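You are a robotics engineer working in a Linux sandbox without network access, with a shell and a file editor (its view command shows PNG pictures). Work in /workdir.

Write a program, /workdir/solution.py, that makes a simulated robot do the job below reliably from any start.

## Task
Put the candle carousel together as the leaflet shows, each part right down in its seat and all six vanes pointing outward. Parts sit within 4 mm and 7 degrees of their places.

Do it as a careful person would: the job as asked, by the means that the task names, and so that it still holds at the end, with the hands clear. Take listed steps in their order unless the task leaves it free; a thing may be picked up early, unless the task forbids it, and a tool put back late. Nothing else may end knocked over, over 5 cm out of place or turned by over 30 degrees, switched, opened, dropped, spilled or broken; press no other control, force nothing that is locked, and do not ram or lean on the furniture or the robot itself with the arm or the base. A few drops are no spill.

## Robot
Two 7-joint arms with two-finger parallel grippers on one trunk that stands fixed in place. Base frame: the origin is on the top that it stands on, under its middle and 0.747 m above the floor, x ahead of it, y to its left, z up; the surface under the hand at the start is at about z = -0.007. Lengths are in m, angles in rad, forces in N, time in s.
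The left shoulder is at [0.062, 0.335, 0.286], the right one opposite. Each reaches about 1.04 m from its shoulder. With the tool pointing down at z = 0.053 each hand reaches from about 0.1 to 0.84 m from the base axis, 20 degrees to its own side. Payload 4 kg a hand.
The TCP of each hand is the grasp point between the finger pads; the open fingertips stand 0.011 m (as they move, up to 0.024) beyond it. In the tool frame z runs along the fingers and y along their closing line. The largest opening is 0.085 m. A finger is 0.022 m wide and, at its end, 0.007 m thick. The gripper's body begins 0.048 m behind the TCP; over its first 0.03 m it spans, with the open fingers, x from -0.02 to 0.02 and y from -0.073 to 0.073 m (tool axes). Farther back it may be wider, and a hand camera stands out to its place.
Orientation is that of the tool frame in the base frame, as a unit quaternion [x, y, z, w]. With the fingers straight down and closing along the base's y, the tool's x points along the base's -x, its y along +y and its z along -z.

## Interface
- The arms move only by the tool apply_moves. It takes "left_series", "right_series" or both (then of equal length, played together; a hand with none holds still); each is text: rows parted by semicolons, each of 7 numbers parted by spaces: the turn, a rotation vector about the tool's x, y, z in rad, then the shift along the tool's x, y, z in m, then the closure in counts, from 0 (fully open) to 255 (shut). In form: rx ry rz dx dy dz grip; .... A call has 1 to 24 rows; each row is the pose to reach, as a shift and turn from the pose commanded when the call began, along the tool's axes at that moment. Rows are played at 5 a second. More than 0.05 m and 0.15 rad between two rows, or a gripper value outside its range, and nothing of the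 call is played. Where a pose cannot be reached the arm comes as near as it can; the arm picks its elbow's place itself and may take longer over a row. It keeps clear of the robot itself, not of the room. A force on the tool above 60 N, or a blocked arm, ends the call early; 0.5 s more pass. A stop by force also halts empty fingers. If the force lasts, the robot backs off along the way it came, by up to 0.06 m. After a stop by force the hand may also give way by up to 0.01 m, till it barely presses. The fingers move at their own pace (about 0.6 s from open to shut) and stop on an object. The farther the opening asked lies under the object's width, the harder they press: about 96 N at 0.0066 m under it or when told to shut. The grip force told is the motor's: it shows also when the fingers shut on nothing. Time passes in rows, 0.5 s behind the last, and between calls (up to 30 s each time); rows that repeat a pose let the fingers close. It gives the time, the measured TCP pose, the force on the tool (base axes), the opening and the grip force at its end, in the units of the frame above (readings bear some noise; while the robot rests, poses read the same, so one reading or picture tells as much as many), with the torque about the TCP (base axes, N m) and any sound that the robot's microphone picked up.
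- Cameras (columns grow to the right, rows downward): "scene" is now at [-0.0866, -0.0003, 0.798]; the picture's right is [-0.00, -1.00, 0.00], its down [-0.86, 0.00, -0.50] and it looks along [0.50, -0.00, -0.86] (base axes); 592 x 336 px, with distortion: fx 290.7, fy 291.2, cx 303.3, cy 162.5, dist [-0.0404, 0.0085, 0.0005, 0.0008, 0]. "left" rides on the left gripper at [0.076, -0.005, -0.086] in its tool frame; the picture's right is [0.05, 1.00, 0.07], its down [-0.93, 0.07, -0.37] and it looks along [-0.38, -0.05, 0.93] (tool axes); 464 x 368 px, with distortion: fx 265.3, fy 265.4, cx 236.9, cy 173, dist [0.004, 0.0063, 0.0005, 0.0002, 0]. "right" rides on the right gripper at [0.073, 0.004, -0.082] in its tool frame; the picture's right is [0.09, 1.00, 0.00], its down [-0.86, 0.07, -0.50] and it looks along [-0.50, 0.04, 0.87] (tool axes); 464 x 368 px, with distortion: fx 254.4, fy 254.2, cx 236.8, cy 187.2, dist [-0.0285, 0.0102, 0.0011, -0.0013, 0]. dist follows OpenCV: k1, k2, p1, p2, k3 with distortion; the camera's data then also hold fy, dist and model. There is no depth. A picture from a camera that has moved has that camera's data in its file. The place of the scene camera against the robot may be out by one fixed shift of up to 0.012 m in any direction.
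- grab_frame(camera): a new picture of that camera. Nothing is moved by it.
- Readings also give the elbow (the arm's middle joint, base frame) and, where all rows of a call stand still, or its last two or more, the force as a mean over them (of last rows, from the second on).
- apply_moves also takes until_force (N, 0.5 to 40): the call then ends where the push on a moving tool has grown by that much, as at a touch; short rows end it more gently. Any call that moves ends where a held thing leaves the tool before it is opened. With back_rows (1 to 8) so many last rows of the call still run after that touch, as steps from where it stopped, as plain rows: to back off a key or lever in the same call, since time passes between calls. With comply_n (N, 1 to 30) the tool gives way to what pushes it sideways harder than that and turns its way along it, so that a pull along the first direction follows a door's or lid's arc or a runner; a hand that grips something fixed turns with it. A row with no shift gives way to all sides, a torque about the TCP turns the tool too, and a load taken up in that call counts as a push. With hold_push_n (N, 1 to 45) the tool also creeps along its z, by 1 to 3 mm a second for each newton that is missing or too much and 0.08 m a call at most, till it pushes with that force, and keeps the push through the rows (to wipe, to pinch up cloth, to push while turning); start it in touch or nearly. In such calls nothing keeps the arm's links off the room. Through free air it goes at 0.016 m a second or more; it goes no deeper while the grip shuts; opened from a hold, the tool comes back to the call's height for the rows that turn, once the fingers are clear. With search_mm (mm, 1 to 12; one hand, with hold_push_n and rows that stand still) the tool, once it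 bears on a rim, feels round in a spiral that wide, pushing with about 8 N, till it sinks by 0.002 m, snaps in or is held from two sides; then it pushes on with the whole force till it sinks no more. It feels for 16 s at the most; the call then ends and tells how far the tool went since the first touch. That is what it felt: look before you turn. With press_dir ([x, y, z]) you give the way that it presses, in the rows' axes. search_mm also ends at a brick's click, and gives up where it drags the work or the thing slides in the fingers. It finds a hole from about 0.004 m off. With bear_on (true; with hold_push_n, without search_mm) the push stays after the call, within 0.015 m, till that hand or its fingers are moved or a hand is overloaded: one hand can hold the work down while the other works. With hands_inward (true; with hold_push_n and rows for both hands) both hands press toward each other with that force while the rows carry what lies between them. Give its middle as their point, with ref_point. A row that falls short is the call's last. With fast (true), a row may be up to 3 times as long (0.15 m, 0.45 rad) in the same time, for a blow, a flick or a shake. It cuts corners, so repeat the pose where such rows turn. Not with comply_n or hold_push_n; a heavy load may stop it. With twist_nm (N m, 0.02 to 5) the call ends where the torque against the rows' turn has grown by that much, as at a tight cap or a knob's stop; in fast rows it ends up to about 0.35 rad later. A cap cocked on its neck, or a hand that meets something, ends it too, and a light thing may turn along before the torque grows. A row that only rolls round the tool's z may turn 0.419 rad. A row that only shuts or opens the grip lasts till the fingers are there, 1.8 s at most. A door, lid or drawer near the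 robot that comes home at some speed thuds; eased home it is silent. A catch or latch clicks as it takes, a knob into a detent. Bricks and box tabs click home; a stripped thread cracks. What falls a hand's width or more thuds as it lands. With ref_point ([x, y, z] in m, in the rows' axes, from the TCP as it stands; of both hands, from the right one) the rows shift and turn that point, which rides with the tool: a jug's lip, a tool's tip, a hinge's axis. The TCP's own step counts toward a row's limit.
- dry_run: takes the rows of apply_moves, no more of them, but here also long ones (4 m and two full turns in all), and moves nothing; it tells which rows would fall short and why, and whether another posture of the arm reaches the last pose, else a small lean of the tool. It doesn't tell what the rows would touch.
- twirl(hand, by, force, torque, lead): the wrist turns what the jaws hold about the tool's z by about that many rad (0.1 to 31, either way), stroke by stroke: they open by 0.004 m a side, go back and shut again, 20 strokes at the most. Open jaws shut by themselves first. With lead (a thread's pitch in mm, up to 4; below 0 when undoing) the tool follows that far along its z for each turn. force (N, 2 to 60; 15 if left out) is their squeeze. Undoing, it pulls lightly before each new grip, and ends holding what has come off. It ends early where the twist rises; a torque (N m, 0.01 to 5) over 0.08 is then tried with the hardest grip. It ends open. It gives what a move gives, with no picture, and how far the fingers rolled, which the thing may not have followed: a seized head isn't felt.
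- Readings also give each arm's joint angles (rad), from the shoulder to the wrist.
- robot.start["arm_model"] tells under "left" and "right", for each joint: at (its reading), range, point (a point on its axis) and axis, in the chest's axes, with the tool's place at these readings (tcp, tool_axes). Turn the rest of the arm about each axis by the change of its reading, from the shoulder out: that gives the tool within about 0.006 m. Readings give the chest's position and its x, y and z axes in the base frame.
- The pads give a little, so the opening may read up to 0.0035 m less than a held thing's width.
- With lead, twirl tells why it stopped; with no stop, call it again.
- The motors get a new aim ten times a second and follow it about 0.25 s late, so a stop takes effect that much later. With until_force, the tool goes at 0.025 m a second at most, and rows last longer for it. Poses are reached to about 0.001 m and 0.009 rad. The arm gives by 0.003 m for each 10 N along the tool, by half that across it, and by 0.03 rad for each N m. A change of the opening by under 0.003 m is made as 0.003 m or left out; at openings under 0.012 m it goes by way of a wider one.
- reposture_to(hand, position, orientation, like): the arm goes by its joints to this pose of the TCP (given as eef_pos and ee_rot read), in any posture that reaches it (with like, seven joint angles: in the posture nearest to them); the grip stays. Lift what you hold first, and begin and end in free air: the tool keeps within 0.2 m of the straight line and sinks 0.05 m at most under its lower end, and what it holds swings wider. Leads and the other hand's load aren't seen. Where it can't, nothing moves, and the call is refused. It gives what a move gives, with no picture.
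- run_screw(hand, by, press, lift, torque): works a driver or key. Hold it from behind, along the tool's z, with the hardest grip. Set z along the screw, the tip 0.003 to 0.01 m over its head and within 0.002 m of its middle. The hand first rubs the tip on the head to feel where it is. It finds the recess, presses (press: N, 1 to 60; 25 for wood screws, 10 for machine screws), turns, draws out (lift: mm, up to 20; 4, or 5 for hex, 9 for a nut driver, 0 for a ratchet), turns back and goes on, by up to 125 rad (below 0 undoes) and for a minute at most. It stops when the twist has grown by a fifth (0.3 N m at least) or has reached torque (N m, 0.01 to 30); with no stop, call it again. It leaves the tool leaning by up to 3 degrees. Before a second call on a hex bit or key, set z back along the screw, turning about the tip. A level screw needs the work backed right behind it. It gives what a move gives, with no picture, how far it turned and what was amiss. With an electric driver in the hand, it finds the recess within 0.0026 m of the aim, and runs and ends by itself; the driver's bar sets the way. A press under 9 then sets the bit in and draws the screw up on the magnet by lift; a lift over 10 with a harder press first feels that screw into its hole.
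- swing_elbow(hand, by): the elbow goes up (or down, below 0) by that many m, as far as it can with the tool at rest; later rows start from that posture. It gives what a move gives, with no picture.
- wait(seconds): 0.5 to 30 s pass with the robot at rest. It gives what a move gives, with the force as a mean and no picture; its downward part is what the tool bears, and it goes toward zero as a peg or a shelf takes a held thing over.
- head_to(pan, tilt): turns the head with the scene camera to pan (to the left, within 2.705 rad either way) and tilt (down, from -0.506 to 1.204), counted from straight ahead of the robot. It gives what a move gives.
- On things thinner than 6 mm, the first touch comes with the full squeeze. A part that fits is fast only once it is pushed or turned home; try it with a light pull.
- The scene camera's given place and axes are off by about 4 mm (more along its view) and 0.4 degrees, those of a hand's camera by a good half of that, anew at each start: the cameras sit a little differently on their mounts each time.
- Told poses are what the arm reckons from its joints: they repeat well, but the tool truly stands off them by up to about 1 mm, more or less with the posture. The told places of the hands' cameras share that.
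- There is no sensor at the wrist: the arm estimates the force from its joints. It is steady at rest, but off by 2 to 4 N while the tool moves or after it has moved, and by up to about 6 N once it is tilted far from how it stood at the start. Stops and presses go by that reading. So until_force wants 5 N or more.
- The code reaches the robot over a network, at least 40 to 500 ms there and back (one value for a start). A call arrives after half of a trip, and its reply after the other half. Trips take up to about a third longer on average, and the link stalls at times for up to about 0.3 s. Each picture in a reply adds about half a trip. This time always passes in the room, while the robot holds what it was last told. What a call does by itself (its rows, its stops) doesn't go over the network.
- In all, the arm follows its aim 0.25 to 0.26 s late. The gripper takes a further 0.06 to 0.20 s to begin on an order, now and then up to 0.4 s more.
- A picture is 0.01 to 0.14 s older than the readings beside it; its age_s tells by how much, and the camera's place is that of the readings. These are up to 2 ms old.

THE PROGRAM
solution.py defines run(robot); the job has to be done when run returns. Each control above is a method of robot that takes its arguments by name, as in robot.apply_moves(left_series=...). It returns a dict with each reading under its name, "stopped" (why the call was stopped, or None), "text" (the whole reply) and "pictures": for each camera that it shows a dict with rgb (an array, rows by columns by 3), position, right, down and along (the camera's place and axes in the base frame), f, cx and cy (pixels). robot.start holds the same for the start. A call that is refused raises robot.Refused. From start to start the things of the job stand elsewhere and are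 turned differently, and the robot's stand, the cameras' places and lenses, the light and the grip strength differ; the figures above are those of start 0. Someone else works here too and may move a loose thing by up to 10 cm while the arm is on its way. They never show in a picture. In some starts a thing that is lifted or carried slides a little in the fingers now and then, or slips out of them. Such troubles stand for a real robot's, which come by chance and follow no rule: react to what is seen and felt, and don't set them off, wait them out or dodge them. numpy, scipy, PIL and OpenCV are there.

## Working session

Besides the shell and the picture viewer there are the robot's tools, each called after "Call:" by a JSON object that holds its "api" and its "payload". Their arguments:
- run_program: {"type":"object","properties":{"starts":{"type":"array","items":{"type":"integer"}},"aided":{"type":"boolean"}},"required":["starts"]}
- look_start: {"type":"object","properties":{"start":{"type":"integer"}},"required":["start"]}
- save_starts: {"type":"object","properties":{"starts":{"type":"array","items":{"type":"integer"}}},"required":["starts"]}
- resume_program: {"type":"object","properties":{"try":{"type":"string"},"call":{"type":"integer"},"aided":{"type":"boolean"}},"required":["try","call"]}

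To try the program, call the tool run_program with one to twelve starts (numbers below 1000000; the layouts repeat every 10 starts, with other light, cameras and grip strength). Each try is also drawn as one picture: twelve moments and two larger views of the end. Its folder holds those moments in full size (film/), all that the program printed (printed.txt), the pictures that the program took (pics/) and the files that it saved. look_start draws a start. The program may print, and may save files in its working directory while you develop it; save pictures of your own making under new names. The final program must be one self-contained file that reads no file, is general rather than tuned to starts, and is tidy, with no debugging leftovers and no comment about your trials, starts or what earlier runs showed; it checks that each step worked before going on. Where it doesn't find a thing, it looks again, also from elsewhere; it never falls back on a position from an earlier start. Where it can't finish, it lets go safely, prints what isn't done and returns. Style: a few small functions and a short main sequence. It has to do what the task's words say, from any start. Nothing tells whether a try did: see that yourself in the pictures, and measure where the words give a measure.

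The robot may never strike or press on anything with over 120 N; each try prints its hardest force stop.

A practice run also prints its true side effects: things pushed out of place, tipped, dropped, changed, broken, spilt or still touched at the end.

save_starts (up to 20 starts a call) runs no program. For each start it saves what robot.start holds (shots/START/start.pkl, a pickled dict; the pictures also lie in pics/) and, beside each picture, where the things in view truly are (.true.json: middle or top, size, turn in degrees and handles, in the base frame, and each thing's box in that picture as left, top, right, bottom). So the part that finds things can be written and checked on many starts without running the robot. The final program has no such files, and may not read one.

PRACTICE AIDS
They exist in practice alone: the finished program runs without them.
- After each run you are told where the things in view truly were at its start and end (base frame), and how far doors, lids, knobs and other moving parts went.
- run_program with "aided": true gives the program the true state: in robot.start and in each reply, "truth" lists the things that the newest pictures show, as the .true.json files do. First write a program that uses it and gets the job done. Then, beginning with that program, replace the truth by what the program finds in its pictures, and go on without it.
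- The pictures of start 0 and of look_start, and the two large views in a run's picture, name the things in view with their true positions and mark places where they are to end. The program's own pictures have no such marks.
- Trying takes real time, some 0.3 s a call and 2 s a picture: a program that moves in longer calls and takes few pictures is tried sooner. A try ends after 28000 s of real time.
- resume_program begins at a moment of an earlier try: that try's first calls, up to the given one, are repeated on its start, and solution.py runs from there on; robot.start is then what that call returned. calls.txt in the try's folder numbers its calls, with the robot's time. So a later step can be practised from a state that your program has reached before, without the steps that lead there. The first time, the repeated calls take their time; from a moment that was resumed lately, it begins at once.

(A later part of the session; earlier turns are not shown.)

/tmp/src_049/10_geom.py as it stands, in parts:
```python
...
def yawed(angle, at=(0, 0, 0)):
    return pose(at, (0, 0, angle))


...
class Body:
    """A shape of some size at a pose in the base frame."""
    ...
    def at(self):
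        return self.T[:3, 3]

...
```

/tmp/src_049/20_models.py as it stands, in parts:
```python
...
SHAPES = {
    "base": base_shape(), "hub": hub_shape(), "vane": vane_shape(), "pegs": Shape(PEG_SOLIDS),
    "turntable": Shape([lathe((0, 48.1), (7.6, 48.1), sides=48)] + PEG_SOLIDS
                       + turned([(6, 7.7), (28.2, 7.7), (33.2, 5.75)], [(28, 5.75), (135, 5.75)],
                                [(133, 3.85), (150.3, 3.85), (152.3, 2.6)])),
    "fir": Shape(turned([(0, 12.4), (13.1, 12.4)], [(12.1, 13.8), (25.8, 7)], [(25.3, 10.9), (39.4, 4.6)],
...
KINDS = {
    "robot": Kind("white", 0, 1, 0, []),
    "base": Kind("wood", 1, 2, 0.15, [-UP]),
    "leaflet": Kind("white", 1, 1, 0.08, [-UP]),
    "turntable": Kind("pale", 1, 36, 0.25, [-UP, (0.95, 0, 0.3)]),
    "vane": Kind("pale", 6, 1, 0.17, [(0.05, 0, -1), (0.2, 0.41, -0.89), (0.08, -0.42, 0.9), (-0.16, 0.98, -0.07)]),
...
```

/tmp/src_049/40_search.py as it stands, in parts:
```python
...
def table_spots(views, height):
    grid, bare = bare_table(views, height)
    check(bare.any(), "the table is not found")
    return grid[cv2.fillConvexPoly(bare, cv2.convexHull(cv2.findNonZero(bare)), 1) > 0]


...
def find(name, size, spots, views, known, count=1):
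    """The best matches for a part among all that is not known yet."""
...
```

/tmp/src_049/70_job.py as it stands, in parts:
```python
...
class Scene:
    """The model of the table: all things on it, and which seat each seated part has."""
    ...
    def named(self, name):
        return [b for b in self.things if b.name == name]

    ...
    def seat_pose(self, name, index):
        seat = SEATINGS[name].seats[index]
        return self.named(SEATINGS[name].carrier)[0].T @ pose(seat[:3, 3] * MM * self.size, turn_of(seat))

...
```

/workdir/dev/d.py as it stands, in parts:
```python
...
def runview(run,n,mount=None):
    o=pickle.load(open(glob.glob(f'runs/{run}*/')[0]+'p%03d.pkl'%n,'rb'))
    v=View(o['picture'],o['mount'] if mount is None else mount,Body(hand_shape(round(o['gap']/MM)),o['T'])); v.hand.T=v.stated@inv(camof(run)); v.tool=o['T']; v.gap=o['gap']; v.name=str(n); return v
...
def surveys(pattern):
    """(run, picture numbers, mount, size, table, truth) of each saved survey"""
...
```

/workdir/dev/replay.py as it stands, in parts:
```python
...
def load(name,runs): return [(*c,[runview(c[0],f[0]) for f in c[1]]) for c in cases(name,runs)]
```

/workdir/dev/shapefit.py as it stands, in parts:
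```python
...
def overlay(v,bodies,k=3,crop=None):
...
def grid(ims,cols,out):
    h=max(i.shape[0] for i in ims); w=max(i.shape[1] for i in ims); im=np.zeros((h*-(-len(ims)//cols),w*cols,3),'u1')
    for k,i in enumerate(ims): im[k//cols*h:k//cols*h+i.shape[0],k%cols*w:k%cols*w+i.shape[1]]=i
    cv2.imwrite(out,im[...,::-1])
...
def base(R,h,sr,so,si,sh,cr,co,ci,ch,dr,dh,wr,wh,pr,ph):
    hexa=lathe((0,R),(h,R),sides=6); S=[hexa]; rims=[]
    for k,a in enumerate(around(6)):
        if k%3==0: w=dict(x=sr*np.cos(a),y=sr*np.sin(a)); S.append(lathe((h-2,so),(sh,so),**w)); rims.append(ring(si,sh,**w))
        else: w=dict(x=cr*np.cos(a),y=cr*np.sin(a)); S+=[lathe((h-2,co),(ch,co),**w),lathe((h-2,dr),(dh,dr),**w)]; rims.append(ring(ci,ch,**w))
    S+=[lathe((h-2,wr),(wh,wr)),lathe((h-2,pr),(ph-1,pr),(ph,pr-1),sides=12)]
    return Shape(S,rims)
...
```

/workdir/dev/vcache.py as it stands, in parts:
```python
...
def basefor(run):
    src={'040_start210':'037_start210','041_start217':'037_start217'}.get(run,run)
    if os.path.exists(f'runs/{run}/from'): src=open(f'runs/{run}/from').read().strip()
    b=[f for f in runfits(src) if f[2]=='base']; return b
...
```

Call:
{"api": "run_program", "payload": {"starts": [310,311,312,313,314,315,316,317,318,319]}}

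```text
start 310: the program ran to its end; ended at 906 s after 451 calls; force stops 0; side effects: none; picture: runs/049_start310/film.png
truly, at the start (base frame, m): carousel base middle [0.391, -0.154, 0.013], turned 137.0 degrees; turntable middle [0.209, -0.06, 0.066], turned 142.0 degrees; toy fir middle [0.165, 0.245, 0.021], turned 160.0 degrees; toy snowman middle [0.337, 0.068, 0.02], turned -177.0 degrees; turned post middle [0.417, 0.069, 0.055], turned 99.0 degrees; turned post middle [0.374, 0.015, 0.055], turned 115.0 degrees; cross beam middle [0.555, -0.102, -0.002], turned 142.0 degrees; small candle middle [0.259, 0.102, 0.025], turned 96.0 degrees; small candle middle [0.361, 0.183, 0.025], turned 116.0 degrees; small candle middle [0.375, 0.125, 0.025], turned 95.0 degrees; small candle middle [0.316, 0.167, 0.025], turned 140.0 degrees; vane hub middle [0.484, -0.326, 0.005], turned -156.0 degrees; vane middle [0.698, -0.294, 0.013], turned -46.0 degrees; vane middle [0.661, -0.33, 0.013], turned -46.0 degrees; vane middle [0.623, -0.366, 0.013], turned -46.0 degrees; vane middle [0.586, -0.401, 0.013], turned -46.0 degrees
truly, at the end (base frame, m): carousel base middle [0.391, -0.154, 0.013], turned 137.0 degrees; turntable middle [0.391, -0.154, 0.085], turned 107.0 degrees; toy snowman middle [0.362, -0.162, 0.047], turned 160.0 degrees; turned post middle [0.338, -0.105, 0.071], turned 52.0 degrees; turned post middle [0.444, -0.202, 0.071], turned 74.0 degrees; cross beam middle [0.391, -0.153, 0.124], turned 137.0 degrees; small candle middle [0.375, -0.226, 0.044], turned -17.0 degrees; small candle middle [0.462, -0.132, 0.044], turned 92.0 degrees; small candle middle [0.321, -0.175, 0.044], turned -173.0 degrees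; small candle middle [0.407, -0.082, 0.044], turned 67.0 degrees; vane hub middle [0.391, -0.153, 0.153], turned -119.0 degrees; vane middle [0.327, -0.154, 0.163], turned -179.0 degrees; vane middle [0.456, -0.152, 0.164], turned 1.0 degrees; vane middle [0.422, -0.097, 0.163], turned 61.0 degrees; vane middle [0.358, -0.098, 0.162], turned 121.0 degrees; vane middle [0.424, -0.208, 0.165], turned -59.0 degrees

start 311: the program ran to its end; ended at 923 s after 452 calls; force stops 0; side effects: none; picture: runs/049_start311/film.png
truly, at the start (base frame, m): carousel base middle [0.416, -0.053, 0.018], turned 146.0 degrees; turntable middle [0.205, 0.044, 0.073], turned 164.0 degrees; toy fir middle [0.159, 0.152, 0.027], turned -58.0 degrees; toy snowman middle [0.124, -0.099, 0.026], turned 76.0 degrees; turned post middle [0.332, 0.106, 0.062], turned 157.0 degrees; turned post middle [0.41, 0.163, 0.062], turned 121.0 degrees; cross beam middle [0.538, 0.043, 0.003], turned 143.0 degrees; small candle middle [0.363, 0.151, 0.031], turned 129.0 degrees; small candle middle [0.262, 0.178, 0.031], turned 129.0 degrees; small candle middle [0.327, 0.244, 0.031], turned 141.0 degrees; small candle middle [0.304, 0.159, 0.031], turned 167.0 degrees; vane hub middle [0.528, -0.196, 0.01], turned -47.0 degrees; vane middle [0.767, -0.171, 0.019], turned -46.0 degrees; vane middle [0.729, -0.208, 0.019], turned -46.0 degrees; vane middle [0.69, -0.245, 0.019], turned -46.0 degrees; vane middle [0.651, -0.282, 0.019], turned -46.0 degrees
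truly, at the end (base frame, m): carousel base middle [0.414, -0.052, 0.018], turned 146.0 degrees; turntable middle [0.414, -0.052, 0.094], turned 135.0 degrees; toy fir middle [0.436, -0.03, 0.055], turned -40.0 degrees; toy snowman middle [0.391, -0.075, 0.054], turned -13.0 degrees; turned post middle [0.352, -0.01, 0.079], turned 116.0 degrees; turned post middle [0.475, -0.094, 0.079], turned 83.0 degrees; cross beam middle [0.413, -0.051, 0.134], turned 146.0 degrees; small candle middle [0.42, 0.025, 0.05], turned 70.0 degrees; small candle middle [0.344, -0.085, 0.05], turned -13.0 degrees; small candle middle [0.483, -0.019, 0.05], turned 77.0 degrees; small candle middle [0.408, -0.128, 0.05], turned -39.0 degrees; vane hub middle [0.414, -0.052, 0.164], turned -49.0 degrees; vane middle [0.48, -0.039, 0.175], turned 11.0 degrees; vane middle [0.37, -0.002, 0.176], turned 131.0 degrees; vane middle [0.348, -0.065, 0.176], turned -169.0 degrees; vane middle [0.458, -0.102, 0.174], turned -49.0 degrees

start 312: the program ran to its end; ended at 1154 s after 477 calls; force stops 0; side effects: none; picture: runs/049_start312/film.png
truly, at the start (base frame, m): carousel base middle [0.389, -0.102, 0.014], turned 127.0 degrees; turntable middle [0.198, 0.04, 0.067], turned 150.0 degrees; toy fir middle [0.217, -0.204, 0.023], turned 32.0 degrees; toy snowman middle [0.191, 0.189, 0.022], turned 158.0 degrees; turned post middle [0.325, 0.063, 0.056], turned 142.0 degrees; turned post middle [0.26, 0.144, 0.056], turned 163.0 degrees; cross beam middle [0.565, 0.002, 0.0], turned 117.0 degrees; small candle middle [0.436, 0.146, 0.027], turned 166.0 degrees; small candle middle [0.365, 0.198, 0.027], turned 107.0 degrees; small candle middle [0.334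, 0.13, 0.027], turned 165.0 degrees; small candle middle [0.306, 0.245, 0.027], turned 159.0 degrees; vane hub middle [0.488, -0.244, 0.006], turned 172.0 degrees; vane middle [0.727, -0.357, 0.001], turned 33.0 degrees; vane middle [0.716, -0.2, 0.015], turned -44.0 degrees; vane middle [0.68, -0.237, 0.015], turned -44.0 degrees; vane middle [0.644, -0.274, 0.015], turned -44.0 degrees
truly, at the end (base frame, m): carousel base middle [0.389, -0.102, 0.014], turned 127.0 degrees; turntable middle [0.39, -0.102, 0.087], turned 137.0 degrees; toy fir middle [0.41, -0.08, 0.05], turned -13.0 degrees; toy snowman middle [0.369, -0.124, 0.048], turned 135.0 degrees; turned post middle [0.346, -0.044, 0.073], turned 161.0 degrees; turned post middle [0.433, -0.159, 0.073], turned 93.0 degrees; cross beam middle [0.39, -0.102, 0.125], turned -53.0 degrees; small candle middle [0.463, -0.093, 0.045], turned 79.0 degrees; small candle middle [0.361, -0.17, 0.045], turned 156.0 degrees; small candle middle [0.316, -0.111, 0.045], turned 46.0 degrees; vane hub middle [0.389, -0.102, 0.154], turned -172.0 degrees; vane middle [0.453, -0.093, 0.165], turned 8.0 degrees; vane middle [0.414, -0.042, 0.164], turned 68.0 degrees; vane middle [0.35, -0.05, 0.164], turned 128.0 degrees; vane middle [0.429, -0.152, 0.166], turned -52.0 degrees; vane middle [0.326, -0.11, 0.165], turned -172.0 degrees
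vane: it slipped out of the fingers

start 313: the program ran to its end; ended at 860 s after 454 calls; force stops 0; side effects: none; picture: runs/049_start313/film.png
truly, at the start (base frame, m): carousel base middle [0.383, -0.082, 0.019], turned -58.0 degrees; turntable middle [0.096, -0.105, 0.076], turned 62.0 degrees; toy fir middle [0.237, 0.193, 0.028], turned 108.0 degrees; toy snowman middle [0.143, 0.045, 0.027], turned -69.0 degrees; turned post middle [0.414, 0.103, 0.064], turned 171.0 degrees; turned post middle [0.228, 0.066, 0.064], turned 142.0 degrees; cross beam middle [0.573, 0.0, 0.004], turned 138.0 degrees; small candle middle [0.258, 0.131, 0.032], turned 165.0 degrees; small candle middle [0.32, 0.142, 0.032], turned 127.0 degrees; small candle middle [0.33, 0.101, 0.032], turned 104.0 degrees; small candle middle [0.279, 0.244, 0.032], turned 125.0 degrees; vane hub middle [0.584, -0.161, 0.011], turned -142.0 degrees; vane middle [0.769, -0.173, 0.02], turned -46.0 degrees; vane middle [0.729, -0.211, 0.02], turned -46.0 degrees; vane middle [0.689, -0.249, 0.02], turned -46.0 degrees; vane middle [0.649, -0.288, 0.02], turned -46.0 degrees
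truly, at the end (base frame, m): carousel base middle [0.382, -0.081, 0.019], turned -58.0 degrees; turntable middle [0.382, -0.081, 0.097], turned -179.0 degrees; toy fir middle [0.382, -0.048, 0.057], turned -36.0 degrees; toy snowman middle [0.383, -0.113, 0.056], turned 176.0 degrees; turned post middle [0.423, -0.146, 0.082], turned 123.0 degrees; turned post middle [0.341, -0.015, 0.082], turned 138.0 degrees; cross beam middle [0.382, -0.08, 0.138], turned 122.0 degrees; small candle middle [0.461, -0.078, 0.052], turned -170.0 degrees; small candle middle [0.345, -0.151, 0.052], turned 69.0 degrees; small candle middle [0.303, -0.084, 0.052], turned 111.0 degrees; vane hub middle [0.382, -0.081, 0.169], turned -118.0 degrees; vane middle [0.415, -0.02, 0.18], turned 62.0 degrees; vane middle [0.418, -0.139, 0.182], turned -58.0 degrees; vane middle [0.35, -0.141, 0.181], turned -118.0 degrees; vane middle [0.345, -0.022, 0.18], turned 122.0 degrees; vane middle [0.451, -0.078, 0.181], turned 2.0 degrees

start 314: the program ran to its end; ended at 1409 s after 452 calls; force stops 0; side effects: none; picture: runs/049_start314/film.png
truly, at the start (base frame, m): carousel base middle [0.449, -0.05, 0.013], turned 154.0 degrees; turntable middle [0.155, -0.133, 0.068], turned -155.0 degrees; toy fir middle [0.187, 0.209, 0.022], turned -134.0 degrees; toy snowman middle [0.281, 0.182, 0.02], turned -28.0 degrees; turned post middle [0.332, 0.051, 0.056], turned 113.0 degrees; turned post middle [0.356, 0.101, 0.056], turned 126.0 degrees; cross beam middle [0.527, 0.083, -0.002], turned -36.0 degrees; small candle middle [0.431, 0.192, 0.026], turned 134.0 degrees; small candle middle [0.373, 0.134, 0.026], turned 110.0 degrees; small candle middle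 [0.314, 0.217, 0.026], turned 176.0 degrees; small candle middle [0.23, 0.202, 0.026], turned 158.0 degrees; vane hub middle [0.661, -0.071, 0.004], turned -1.0 degrees; vane middle [0.877, -0.238, -0.001], turned -79.0 degrees; vane middle [0.735, -0.175, 0.014], turned -39.0 degrees; vane middle [0.701, -0.217, 0.014], turned -39.0 degrees; vane middle [0.667, -0.258, 0.014], turned -39.0 degrees
truly, at the end (base frame, m): carousel base middle [0.449, -0.049, 0.013], turned 154.0 degrees; turntable middle [0.449, -0.049, 0.088], turned 156.0 degrees; toy fir middle [0.436, -0.078, 0.05], turned -132.0 degrees; toy snowman middle [0.396, 0.109, 0.004], turned -163.0 degrees; turned post middle [0.332, 0.051, 0.056], turned 113.0 degrees; turned post middle [0.356, 0.101, 0.056], turned 126.0 degrees; cross beam middle [0.527, 0.083, -0.002], turned -36.0 degrees; small candle middle [0.431, 0.192, 0.026], turned 134.0 degrees; small candle middle [0.37, 0.135, 0.026], turned 111.0 degrees; small candle middle [0.314, 0.217, 0.026], turned 176.0 degrees; small candle middle [0.23, 0.202, 0.026], turned 158.0 degrees; vane hub middle [0.661, -0.071, 0.004], turned -1.0 degrees; vane middle [0.877, -0.238, -0.001], turned -79.0 degrees; vane middle [0.735, -0.175, 0.014], turned -39.0 degrees; vane middle [0.701, -0.217, 0.014], turned -39.0 degrees; vane middle [0.667, -0.258, 0.014], turned -39.0 degrees
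snowman: it slipped out of the fingers
snowman: there is no room to take it
snowman: there is no room to take it
snowman: there is no room to take it
snowman: there is no room to take it
snowman: there is no room to take it
snowman: there is no room to take it
snowman: there is no room to take it
snowman: there is no room to take it
snowman: there is no room to take it
snowman: there is no room to take it
snowman: there is no room to take it
Stopped: the snowman could not be seated. Not in place: snowman, candle, candle, candle, candle, post, post, beam, hub, vane, vane, vane, vane, vane, vane.

start 315: the program ran to its end; ended at 1187 s after 553 calls; force stops 0; side effects: none; picture: runs/049_start315/film.png
truly, at the start (base frame, m): carousel base middle [0.34, -0.17, 0.013], turned 118.0 degrees; turntable middle [0.137, -0.064, 0.069], turned -52.0 degrees; toy fir middle [0.059, 0.078, 0.022], turned 149.0 degrees; toy snowman middle [0.129, 0.077, 0.021], turned 95.0 degrees; turned post middle [0.288, 0.035, 0.058], turned 159.0 degrees; turned post middle [0.207, 0.071, 0.058], turned 160.0 degrees; cross beam middle [0.432, -0.01, -0.002], turned -37.0 degrees; small candle middle [0.337, 0.062, 0.026], turned 162.0 degrees; small candle middle [0.263, 0.004, 0.026], turned 104.0 degrees; small candle middle [0.265, 0.066, 0.026], turned 173.0 degrees; small candle middle [0.254, 0.155, 0.026], turned 131.0 degrees; vane hub middle [0.598, -0.117, 0.005], turned -99.0 degrees; vane middle [0.767, -0.225, -0.001], turned -24.0 degrees; vane middle [0.663, -0.244, 0.014], turned -40.0 degrees; vane middle [0.628, -0.286, 0.014], turned -40.0 degrees; vane middle [0.593, -0.329, 0.014], turned -40.0 degrees
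truly, at the end (base frame, m): carousel base middle [0.34, -0.171, 0.013], turned 118.0 degrees; turntable middle [0.34, -0.171, 0.09], turned 1.0 degrees; toy fir middle [0.34, -0.139, 0.051], turned 123.0 degrees; toy snowman middle [0.34, -0.203, 0.049], turned -40.0 degrees; turned post middle [0.304, -0.104, 0.075], turned 159.0 degrees; turned post middle [0.376, -0.238, 0.075], turned 86.0 degrees; cross beam middle [0.34, -0.17, 0.131], turned 118.0 degrees; small candle middle [0.381, -0.104, 0.046], turned 126.0 degrees; small candle middle [0.262, -0.169, 0.046], turned -44.0 degrees; small candle middle [0.299, -0.237, 0.046], turned 28.0 degrees; small candle middle [0.418, -0.173, 0.046], turned 114.0 degrees; vane hub middle [0.34, -0.171, 0.162], turned -60.0 degrees; vane middle [0.375, -0.23, 0.173], turned -60.0 degrees; vane middle [0.409, -0.17, 0.173], turned 0.0 degrees; vane middle [0.306, -0.112, 0.174], turned 120.0 degrees; vane middle [0.374, -0.111, 0.173], turned 60.0 degrees
fir: it slipped out of the fingers
vane: the rack came up with it
vane: the rack came up with it

start 316: the program ran to its end; ended at 1154 s after 508 calls; force stops 0; side effects: none; picture: runs/049_start316/film.png
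truly, at the start (base frame, m): carousel base middle [0.414, -0.212, 0.011], turned -9.0 degrees; turntable middle [0.191, -0.073, 0.065], turned -1.0 degrees; toy fir middle [0.158, 0.077, 0.02], turned 135.0 degrees; toy snowman middle [0.259, 0.079, 0.019], turned 9.0 degrees; turned post middle [0.285, 0.022, 0.054], turned 121.0 degrees; turned post middle [0.212, 0.043, 0.054], turned 168.0 degrees; cross beam middle [0.443, 0.025, -0.004], turned -34.0 degrees; small candle middle [0.399, -0.003, 0.024], turned 161.0 degrees; small candle middle [0.311, 0.073, 0.024], turned 121.0 degrees; small candle middle [0.189, 0.132, 0.024], turned 157.0 degrees; small candle middle [0.079, 0.149, 0.024], turned 165.0 degrees; vane hub middle [0.563, -0.074, 0.003], turned -149.0 degrees; vane middle [0.773, -0.219, 0.012], turned -45.0 degrees; vane middle [0.736, -0.257, 0.012], turned -45.0 degrees; vane middle [0.698, -0.294, 0.012], turned -45.0 degrees; vane middle [0.661, -0.332, 0.012], turned -45.0 degrees
truly, at the end (base frame, m): carousel base middle [0.412, -0.211, 0.011], turned -9.0 degrees; turntable middle [0.412, -0.211, 0.085], turned -25.0 degrees; toy fir middle [0.425, -0.183, 0.047], turned 116.0 degrees; toy snowman middle [0.399, -0.239, 0.046], turned 171.0 degrees; turned post middle [0.485, -0.223, 0.071], turned 96.0 degrees; turned post middle [0.339, -0.199, 0.071], turned 125.0 degrees; cross beam middle [0.412, -0.211, 0.125], turned -9.0 degrees; small candle middle [0.385, -0.14, 0.043], turned 103.0 degrees; small candle middle [0.46, -0.152, 0.043], turned 82.0 degrees; small candle middle [0.439, -0.282, 0.043], turned 53.0 degrees; small candle middle [0.364, -0.27, 0.043], turned 29.0 degrees; vane hub middle [0.412, -0.211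, 0.155], turned -127.0 degrees; vane middle [0.478, -0.219, 0.165], turned -7.0 degrees; vane middle [0.373, -0.264, 0.167], turned -127.0 degrees; vane middle [0.438, -0.272, 0.166], turned -67.0 degrees; vane middle [0.453, -0.158, 0.165], turned 53.0 degrees
vane: the rack came up with it

start 317: the program ran to its end; ended at 1497 s after 799 calls; force stops 0; side effects: none; picture: runs/049_start317/film.png
truly, at the start (base frame, m): carousel base middle [0.38, -0.15, 0.014], turned 166.0 degrees; turntable middle [0.14, -0.052, 0.069], turned 156.0 degrees; toy fir middle [0.337, 0.19, 0.023], turned -82.0 degrees; toy snowman middle [0.079, 0.129, 0.022], turned -108.0 degrees; turned post middle [0.259, -0.019, 0.057], turned 139.0 degrees; turned post middle [0.286, 0.048, 0.057], turned 155.0 degrees; cross beam middle [0.467, -0.012, 0.0], turned 140.0 degrees; small candle middle [0.359, 0.079, 0.027], turned 121.0 degrees; small candle middle [0.251, 0.082, 0.027], turned 107.0 degrees; small candle middle [0.149, 0.133, 0.027], turned 110.0 degrees; small candle middle [0.211, 0.159, 0.027], turned 151.0 degrees; vane hub middle [0.624, -0.107, 0.006], turned 154.0 degrees; vane middle [0.723, -0.257, 0.015], turned -42.0 degrees; vane middle [0.687, -0.296, 0.015], turned -42.0 degrees; vane middle [0.652, -0.335, 0.015], turned -42.0 degrees; vane middle [0.616, -0.375, 0.015], turned -42.0 degrees
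truly, at the end (base frame, m): carousel base middle [0.38, -0.15, 0.014], turned 166.0 degrees; turntable middle [0.38, -0.15, 0.088], turned 167.0 degrees; toy fir middle [0.386, -0.12, 0.051], turned -20.0 degrees; turned post middle [0.308, -0.132, 0.074], turned 114.0 degrees; turned post middle [0.451, -0.169, 0.074], turned 118.0 degrees; cross beam middle [0.38, -0.15, 0.128], turned 166.0 degrees; small candle middle [0.433, -0.096, 0.046], turned 58.0 degrees; small candle middle [0.359, -0.077, 0.046], turned 70.0 degrees; small candle middle [0.4, -0.223, 0.046], turned 19.0 degrees; small candle middle [0.327, -0.204, 0.046], turned 91.0 degrees; vane hub middle [0.38, -0.15, 0.158], turned -178.0 degrees; vane middle [0.446, -0.148, 0.168], turned 2.0 degrees; vane middle [0.345, -0.094, 0.169], turned 122.0 degrees; vane middle [0.314, -0.153, 0.169], turned -178.0 degrees; vane middle [0.41, -0.092, 0.169], turned 62.0 degrees; vane middle [0.415, -0.206, 0.168], turned -58.0 degrees
vane: it does not go down into its seat
vane: it does not go down into its seat
vane: the rack came up with it
vane: it does not go down into its seat

start 318: the program ran to its end; ended at 934 s after 462 calls; force stops 0; side effects: none; picture: runs/049_start318/film.png
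truly, at the start (base frame, m): carousel base middle [0.403, -0.11, 0.011], turned 148.0 degrees; turntable middle [0.185, -0.07, 0.068], turned 32.0 degrees; toy fir middle [0.107, 0.252, 0.021], turned 100.0 degrees; toy snowman middle [0.238, 0.11, 0.019], turned -120.0 degrees; turned post middle [0.275, 0.047, 0.056], turned 177.0 degrees; turned post middle [0.187, 0.054, 0.056], turned 153.0 degrees; cross beam middle [0.475, 0.034, -0.004], turned 150.0 degrees; small candle middle [0.341, 0.09, 0.025], turned 120.0 degrees; small candle middle [0.298, 0.126, 0.025], turned 148.0 degrees; small candle middle [0.191, 0.116, 0.025], turned 123.0 degrees; small candle middle [0.24, 0.17, 0.025], turned 112.0 degrees; vane hub middle [0.619, -0.076, 0.003], turned -16.0 degrees; vane middle [0.845, -0.248, -0.003], turned -30.0 degrees; vane middle [0.721, -0.243, 0.012], turned -43.0 degrees; vane middle [0.684, -0.283, 0.012], turned -43.0 degrees; vane middle [0.646, -0.323, 0.012], turned -43.0 degrees
truly, at the end (base frame, m): carousel base middle [0.403, -0.11, 0.011], turned 149.0 degrees; turntable middle [0.403, -0.11, 0.088], turned 18.0 degrees; toy fir middle [0.393, -0.08, 0.049], turned -90.0 degrees; toy snowman middle [0.413, -0.141, 0.048], turned 149.0 degrees; turned post middle [0.468, -0.149, 0.073], turned 131.0 degrees; turned post middle [0.338, -0.07, 0.073], turned 115.0 degrees; cross beam middle [0.404, -0.11, 0.129], turned 149.0 degrees; small candle middle [0.405, -0.032, 0.044], turned 106.0 degrees; small candle middle [0.335, -0.147, 0.044], turned 111.0 degrees; small candle middle [0.401, -0.188, 0.044], turned 135.0 degrees; small candle middle [0.472, -0.073, 0.044], turned 14.0 degrees; vane hub middle [0.403, -0.11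, 0.16], turned 0.0 degrees; vane middle [0.437, -0.169, 0.171], turned -60.0 degrees; vane middle [0.369, -0.051, 0.171], turned 120.0 degrees; vane middle [0.369, -0.169, 0.171], turned -120.0 degrees; vane middle [0.471, -0.11, 0.17], turned 0.0 degrees

start 319: the program ran to its end; ended at 1091 s after 471 calls; force stops 0; side effects: none; picture: runs/049_start319/film.png
truly, at the start (base frame, m): carousel base middle [0.429, -0.122, 0.015], turned 156.0 degrees; turntable middle [0.126, -0.087, 0.07], turned 105.0 degrees; toy fir middle [0.392, 0.073, 0.024], turned 45.0 degrees; toy snowman middle [0.427, 0.164, 0.022], turned 35.0 degrees; turned post middle [0.441, 0.1, 0.058], turned 134.0 degrees; turned post middle [0.22, 0.027, 0.058], turned 113.0 degrees; cross beam middle [0.55, 0.02, 0.0], turned 132.0 degrees; small candle middle [0.473, 0.147, 0.028], turned 134.0 degrees; small candle middle [0.29, 0.055, 0.028], turned 130.0 degrees; small candle middle [0.367, 0.213, 0.028], turned 162.0 degrees; small candle middle [0.319, 0.229, 0.028], turned 96.0 degrees; vane hub middle [0.652, -0.087, 0.006], turned -142.0 degrees; vane middle [0.768, -0.213, 0.016], turned -49.0 degrees; vane middle [0.727, -0.248, 0.015], turned -49.0 degrees; vane middle [0.686, -0.283, 0.016], turned -49.0 degrees; vane middle [0.645, -0.318, 0.015], turned -49.0 degrees
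truly, at the end (base frame, m): carousel base middle [0.429, -0.122, 0.015], turned 156.0 degrees; turntable middle [0.429, -0.122, 0.09], turned 125.0 degrees; toy fir middle [0.455, -0.103, 0.052], turned -57.0 degrees; toy snowman middle [0.403, -0.14, 0.05], turned 109.0 degrees; turned post middle [0.497, -0.152, 0.076], turned 111.0 degrees; turned post middle [0.36, -0.091, 0.076], turned 76.0 degrees; cross beam middle [0.429, -0.121, 0.131], turned 156.0 degrees; small candle middle [0.366, -0.167, 0.047], turned 125.0 degrees; small candle middle [0.437, -0.198, 0.047], turned 29.0 degrees; small candle middle [0.421, -0.045, 0.047], turned 143.0 degrees; small candle middle [0.491, -0.076, 0.047], turned 58.0 degrees; vane hub middle [0.429, -0.122, 0.161], turned -113.0 degrees; vane middle [0.496, -0.113, 0.171], turned 7.0 degrees; vane middle [0.389, -0.068, 0.173], turned 127.0 degrees; vane middle [0.362, -0.13, 0.173], turned -173.0 degrees; vane middle [0.47, -0.175, 0.171], turned -53.0 degrees
turntable: a part has been moved
```

Call:
{"api": "save_starts", "payload": {"starts": [314,315,316,317]}}

```text
shots/314: start.pkl, pics/000_scene.true.json, pics/000_right.true.json, pics/000_left.true.json
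shots/315: start.pkl, pics/000_scene.true.json, pics/000_right.true.json, pics/000_left.true.json
shots/316: start.pkl, pics/000_scene.true.json, pics/000_right.true.json, pics/000_left.true.json
shots/317: start.pkl, pics/000_scene.true.json, pics/000_right.true.json, pics/000_left.true.json
```

```bash
cd /workdir && export OMP_NUM_THREADS=1 OPENBLAS_NUM_THREADS=1; (for s in 314 316; do python dev/conv.py 049_start$s | tail -1 > /tmp/c$s; done & for s in 315 317; do python dev/conv.py 049_start$s | tail -1 > /tmp/c$s; done; wait); for s in 315 316 317; do echo $s; sed 's#/[0-9]*##g' /tmp/c$s; done
```

```text
315
95:g26z31 96:g26z31 97:g26z29 98:g85z32 99:g85z32 100:g26z11 101:g10z8 102:g10z37 103:g10z29 104:g10z26 105:g85z34 106:g85z34 107:g26z16 108:g10z13 109:g10z15 117:g85z33 118:g26z15 119:g10z12 120:g10z35 121:g10z33 122:g10z31 123:g85z34 124:g85z33 125:g28z16 126:g10z13 127:g10z16 128:g10z35 129:g10z33 130:g10z31 131:g85z34 132:g85z34 133:g28z16 134:g10z13 135:g10z16 136:g10z35 137:g10z33 138:g10z31 139:g85z34 140:g85z34 141:g28z18 142:g10z14 143:g10z17 144:g10z36 145:g10z35 146:g10z32 147:g85z34 148:g85z34 149:g28z16 150:g10z12 151:g10z15 159:g85z34 160:g26z11 161:g10z9 162:g10z11 163:g10z39 164:g10z28 165:g10z26 166:g85z34
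316
95:g85z33 96:g85z33 97:g28z16 98:g26z13 99:g10z15 100:g10z34 101:g10z32 102:g10z30 103:g85z33 104:g85z33 105:g28z16 106:g10z13 107:g10z15 108:g10z35 109:g10z32 110:g10z30 111:g10z29 112:g10z30 113:g85z33 114:g85z33 115:g28z19 116:g10z16 117:g10z18 118:g10z36 119:g10z36 120:g10z33 121:g85z33 122:g85z33 123:g28z16 124:g10z13 125:g10z15 126:g10z35 127:g10z32 128:g10z30 129:g85z33 130:g85z33 131:g28z14 132:g10z11 133:g10z14 141:g85z33 142:g28z15 143:g10z12 144:g10z14 145:g10z35 146:g10z31 147:g10z29 148:g85z33
317
95:g10z30 96:g10z30 97:g10z30 98:g10z34 99:g10z30 100:g10z34 101:g10z30 102:g10z30 110:g85z31 111:g26z16 112:g10z13 113:g10z15 114:g10z33 115:g10z32 116:g10z30 117:g10z30 118:g10z34 119:g10z30 120:g10z30 121:g10z34 122:g10z30 123:g10z30 131:g85z31 132:g26z16 133:g10z13 134:g10z15 135:g10z33 136:g10z32 137:g10z30 138:g85z33 139:g85z33 140:g26z16 141:g10z13 142:g10z15 150:g85z32 151:g26z16 152:g10z13 153:g10z15 154:g10z34 155:g10z32 156:g10z30 157:g10z30 158:g10z30 159:g10z34 160:g10z30 161:g10z30 162:g10z34 163:g10z30 164:g10z30 165:g10z30 173:g85z32 174:g26z16 175:g10z13 176:g10z15 177:g10z34 178:g10z32 179:g10z30 180:g85z33 181:g85z33 182:g26z16 183:g10z13 184:g10z15 185:g10z34 186:g10z32 187:g10z30 188:g85z33 189:g85z33 190:g26z19 191:g10z16 192:g10z18 193:g10z35 194:g10z35 195:g10z33 196:g85z33 197:g85z33 198:g26z11 199:g10z8 200:g10z11 201:g10z38 202:g10z27 203:g10z25 204:g85z33 205:g85z33 206:g26z15 207:g10z12 208:g10z15 209:g10z34 210:g10z32 211:g10z30 212:g85z33
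```

```bash
cd /workdir && export OMP_NUM_THREADS=1 OPENBLAS_NUM_THREADS=1; cat dev/raw.py | head -8; python dev/raw.py 049_start315 4 1 0,0,464,368 108 109 150 151 049_start316:132 049_start316:133 049_start317:141 049_start317:142
```

```text
# usage: raw.py RUN cols k x0,y0,x1,y1 n n n
import sys,pickle,glob,cv2,numpy as np
run,cols,k,crop=sys.argv[1:5]; c=list(map(int,crop.split(','))); ims=[]; cols=int(cols)
for n in sys.argv[5:]:
    r=run
    if ':' in n: r,n=n.split(':')
    im=pickle.load(open(glob.glob(f'runs/{r}*/')[0]+'p%03d.pkl'%int(n),'rb'))['picture']['rgb']
    im=cv2.resize(np.ascontiguousarray(np.uint8(im)[c[1]:c[3],c[0]:c[2],::-1]),None,fx=float(k),fy=float(k),interpolation=cv2.INTER_CUBIC); cv2.putText(im,n,(3,16),0,.6,(0,255,255),2); ims.append(im)
```

View /workdir/v/s.png

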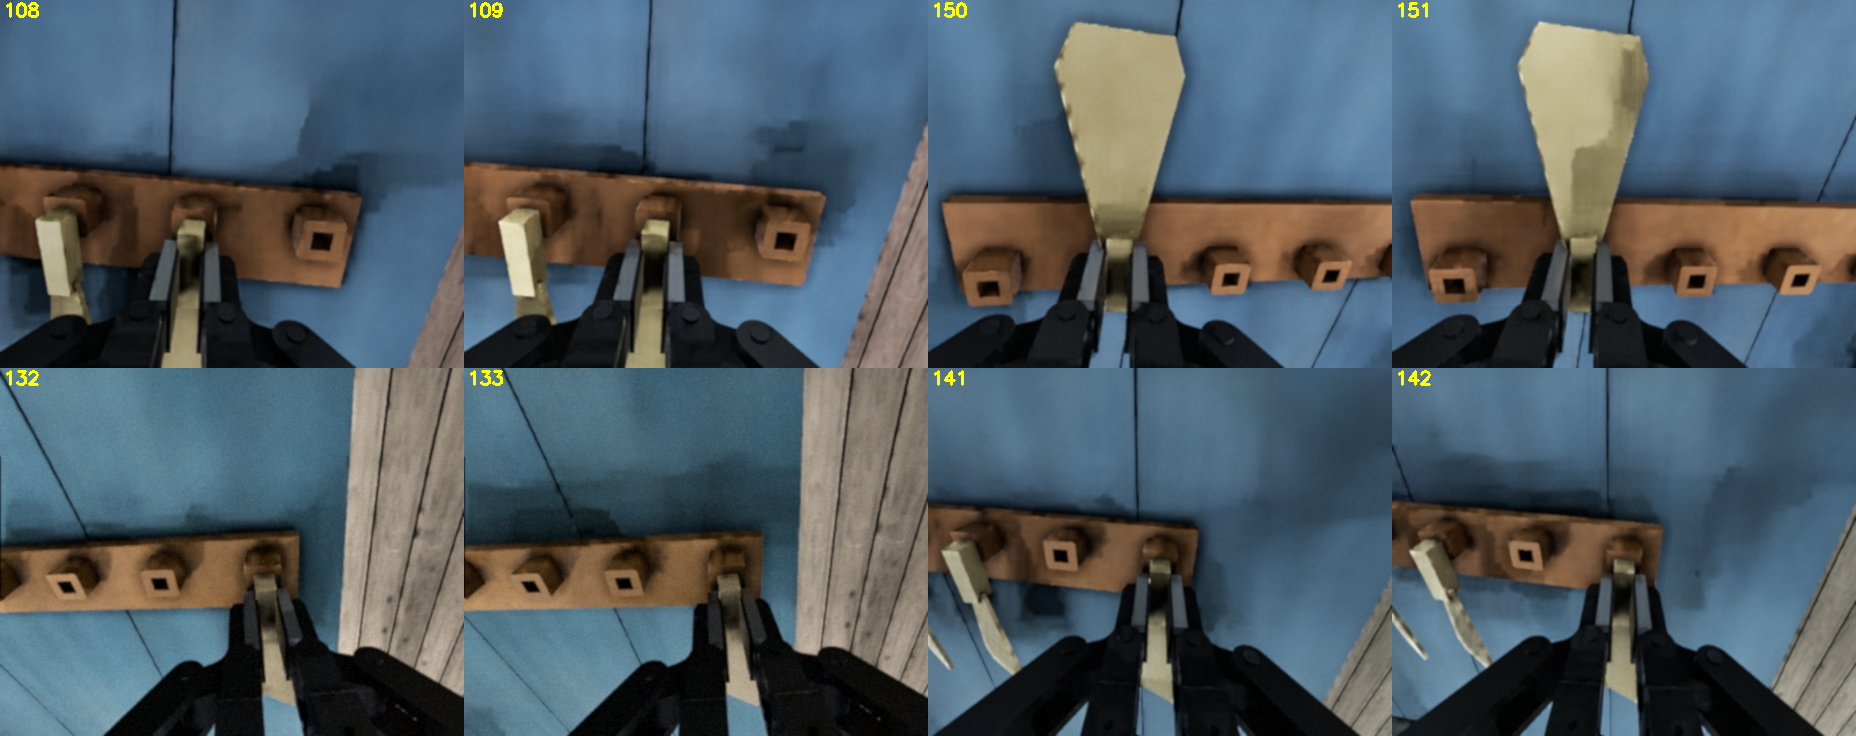

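```bash
cd /workdir && export OMP_NUM_THREADS=1 OPENBLAS_NUM_THREADS=1; python - <<'E'
import pickle,numpy as np
for s,L in ((315,[108,119,126,134,142,150]),(316,[98,106,116,124,132,143]),(317,[91,112,133,141,152,175,183,191,199,207])):
    print(s,[(n,round(float(np.degrees(pickle.load(open(f'runs/049_start{s}/p{n:03d}.pkl','rb'))['T'][2,1])),1)) for n in L])
E
python dev/raw.py 049_start317 4 1 0,0,464,368 91 97 102 117 123 137 158 179
```

```text
315 [(108, -5.4), (119, -23.7), (126, -5.9), (134, 0.2), (142, -7.3), (150, 6.3)]
316 [(98, -0.1), (106, 0.2), (116, -0.2), (124, -0.2), (132, -5.5), (143, 0.1)]
317 [(91, -8.3), (112, -8.4), (133, 0.1), (141, -5.0), (152, -7.8), (175, -4.8), (183, 0.1), (191, 0.2), (199, -0.2), (207, 0.2)]
```

View /workdir/v/s.png

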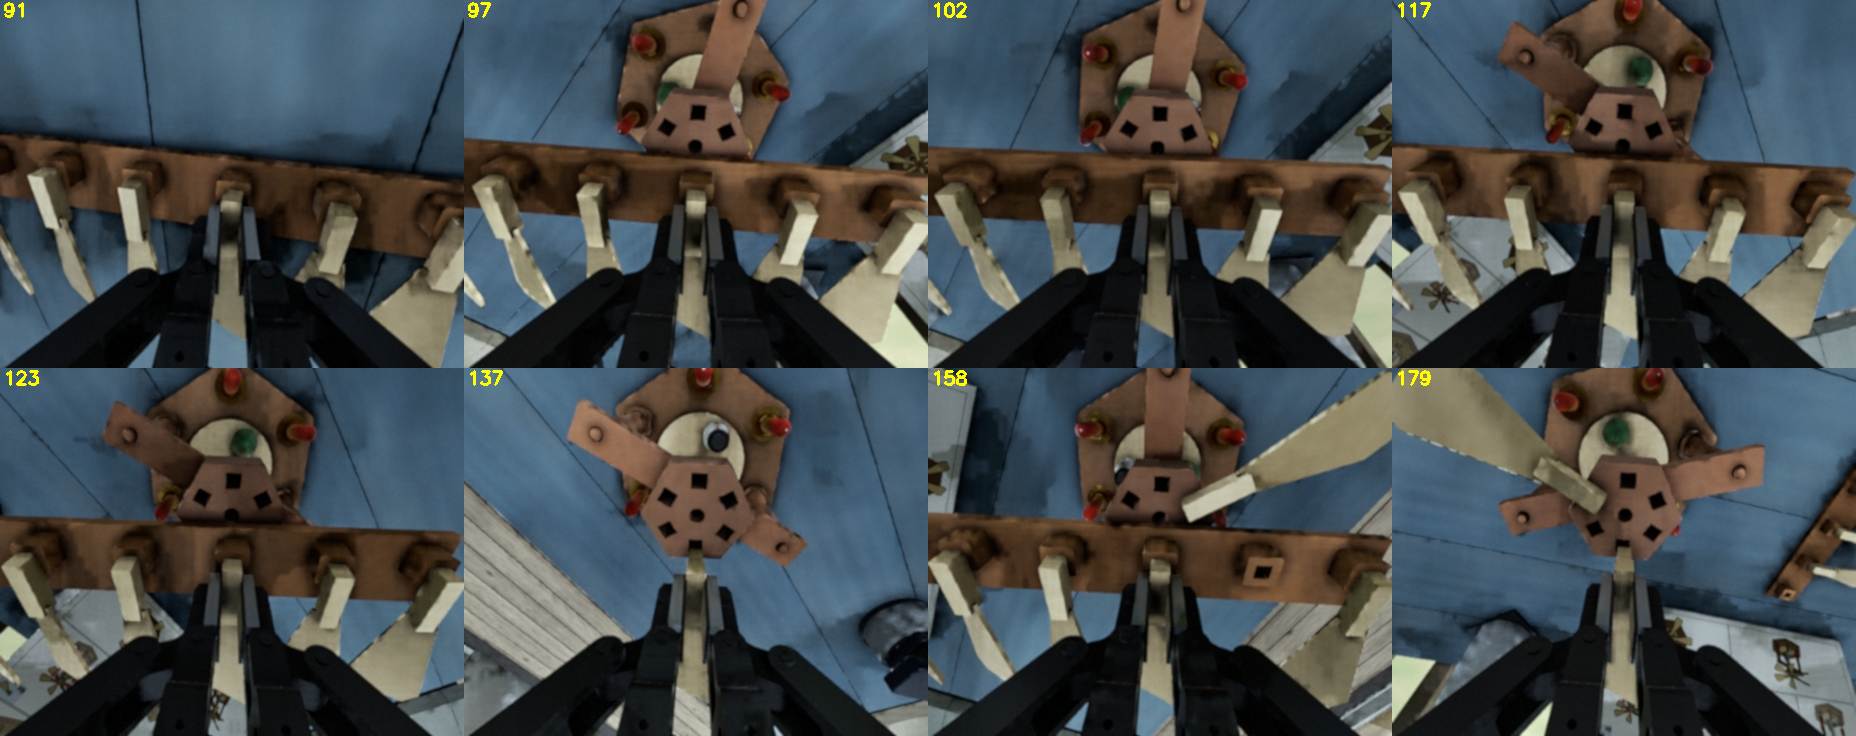

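Call:
{"api": "save_starts", "payload": {"starts": [312]}}

```text
shots/312: start.pkl, pics/000_scene.true.json, pics/000_right.true.json, pics/000_left.true.json
```

```bash
cd /workdir && export OMP_NUM_THREADS=1 OPENBLAS_NUM_THREADS=1; python dev/conv.py 049_start312 | tail -1 | sed 's#/[0-9]*##g'; cat > /tmp/v4.py <<'E'
exec(open('dev/vcache.py').read())
S=surveys('049_start314'); print([s[1][0] for s in S][:5]); n=S[1][1][0]
views=[runview('049_start314',k,S[1][2]) for k in S[1][1]]
b=basefor('049_start314')[0]; scene=Scene(); base=Body(SHAPES['base'],b[3],b[4],'base'); scene.things.append(base); scene.size,scene.table=base.size,base.at[2]
for name in ('turntable','fir'):
    i=0
    if name=='fir': i=min((0,1),key=lambda i:np.linalg.norm(scene.seat_pose(name,i)[:2,3]-(.436,-.078)))
    p=Body(SHAPES[name],scene.seat_pose(name,i),scene.size,name); scene.things.append(p); scene.seated[p]=i
    if name=='turntable': p.T=yawed(np.arctan2(-.029,-.013),p.at)
spots=table_spots(views,scene.table)
for name,kind in KINDS.items():
    missing=kind.count-len(scene.named(name))
    if missing>0: scene.things+=find(name,1.0 if name=='leaflet' else scene.size,spots,views,scene.things,missing)
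pickle.dump(([(b.name,b.T,b.size,scene.seated.get(b)) for b in scene.things if b.name!='robot'],scene.size,scene.table),open(f'/tmp/vc_049_start314_{n}.pkl','wb'))
L=scene.named('snowman')+scene.named('candle')+scene.named('post'); vs=sorted(views,key=lambda v:np.linalg.norm(v.eye-L[0].middle))[:2]
grid([overlay(v,L,3,(640,480)) for v in vs],2,'v/s.png')
E
python /tmp/v4.py | cut -c1-200 | grep -v vane
```

```text
95:g10z30 96:g85z33 97:g85z32 98:g28z12 99:g10z9 107:g85z32 108:g28z16 109:g10z13 110:g10z34 111:g10z32 112:g10z30 113:g85z33 114:g85z33 115:g26z19 116:g10z16 117:g10z19 118:g10z35 119:g10z36 120:g10z33 121:g85z33 122:g85z33 123:g26z19 124:g10z16 125:g10z19 126:g10z36 127:g10z36 128:g10z33 129:g85z33 130:g85z33 131:g28z17 132:g10z14 133:g10z16 134:g10z34 135:g10z32 136:g10z30 137:g85z33 138:g85z33 139:g28z17 140:g10z14 141:g10z16 142:g10z34 143:g10z32 144:g10z30 145:g85z33
[1, 29, 36, 43, 50]
found leaflet [ 519. -364.  -12.][0.67 0.14]0
found rack [ 647. -207.   -9.][0.79 0.5 ]0
found beam [527.  85.  -8.][0.76 0.67]0
found hub [661. -71.  -9.][0.72 0.67]0
found candle [230. 204.  -9.][0.61 0.64]0 [431. 193.  -8.][0.56 0.62]0 [314. 219.  -9.][0.49 0.68]0 [370. 137.  -8.][0.47 0.46]0
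found post [332.  52.  -8.][0.6  0.48]0 [356. 102.  -9.][0.64 0.42]0
found snowman [388. 138.   4.][0.8  0.39]93
```

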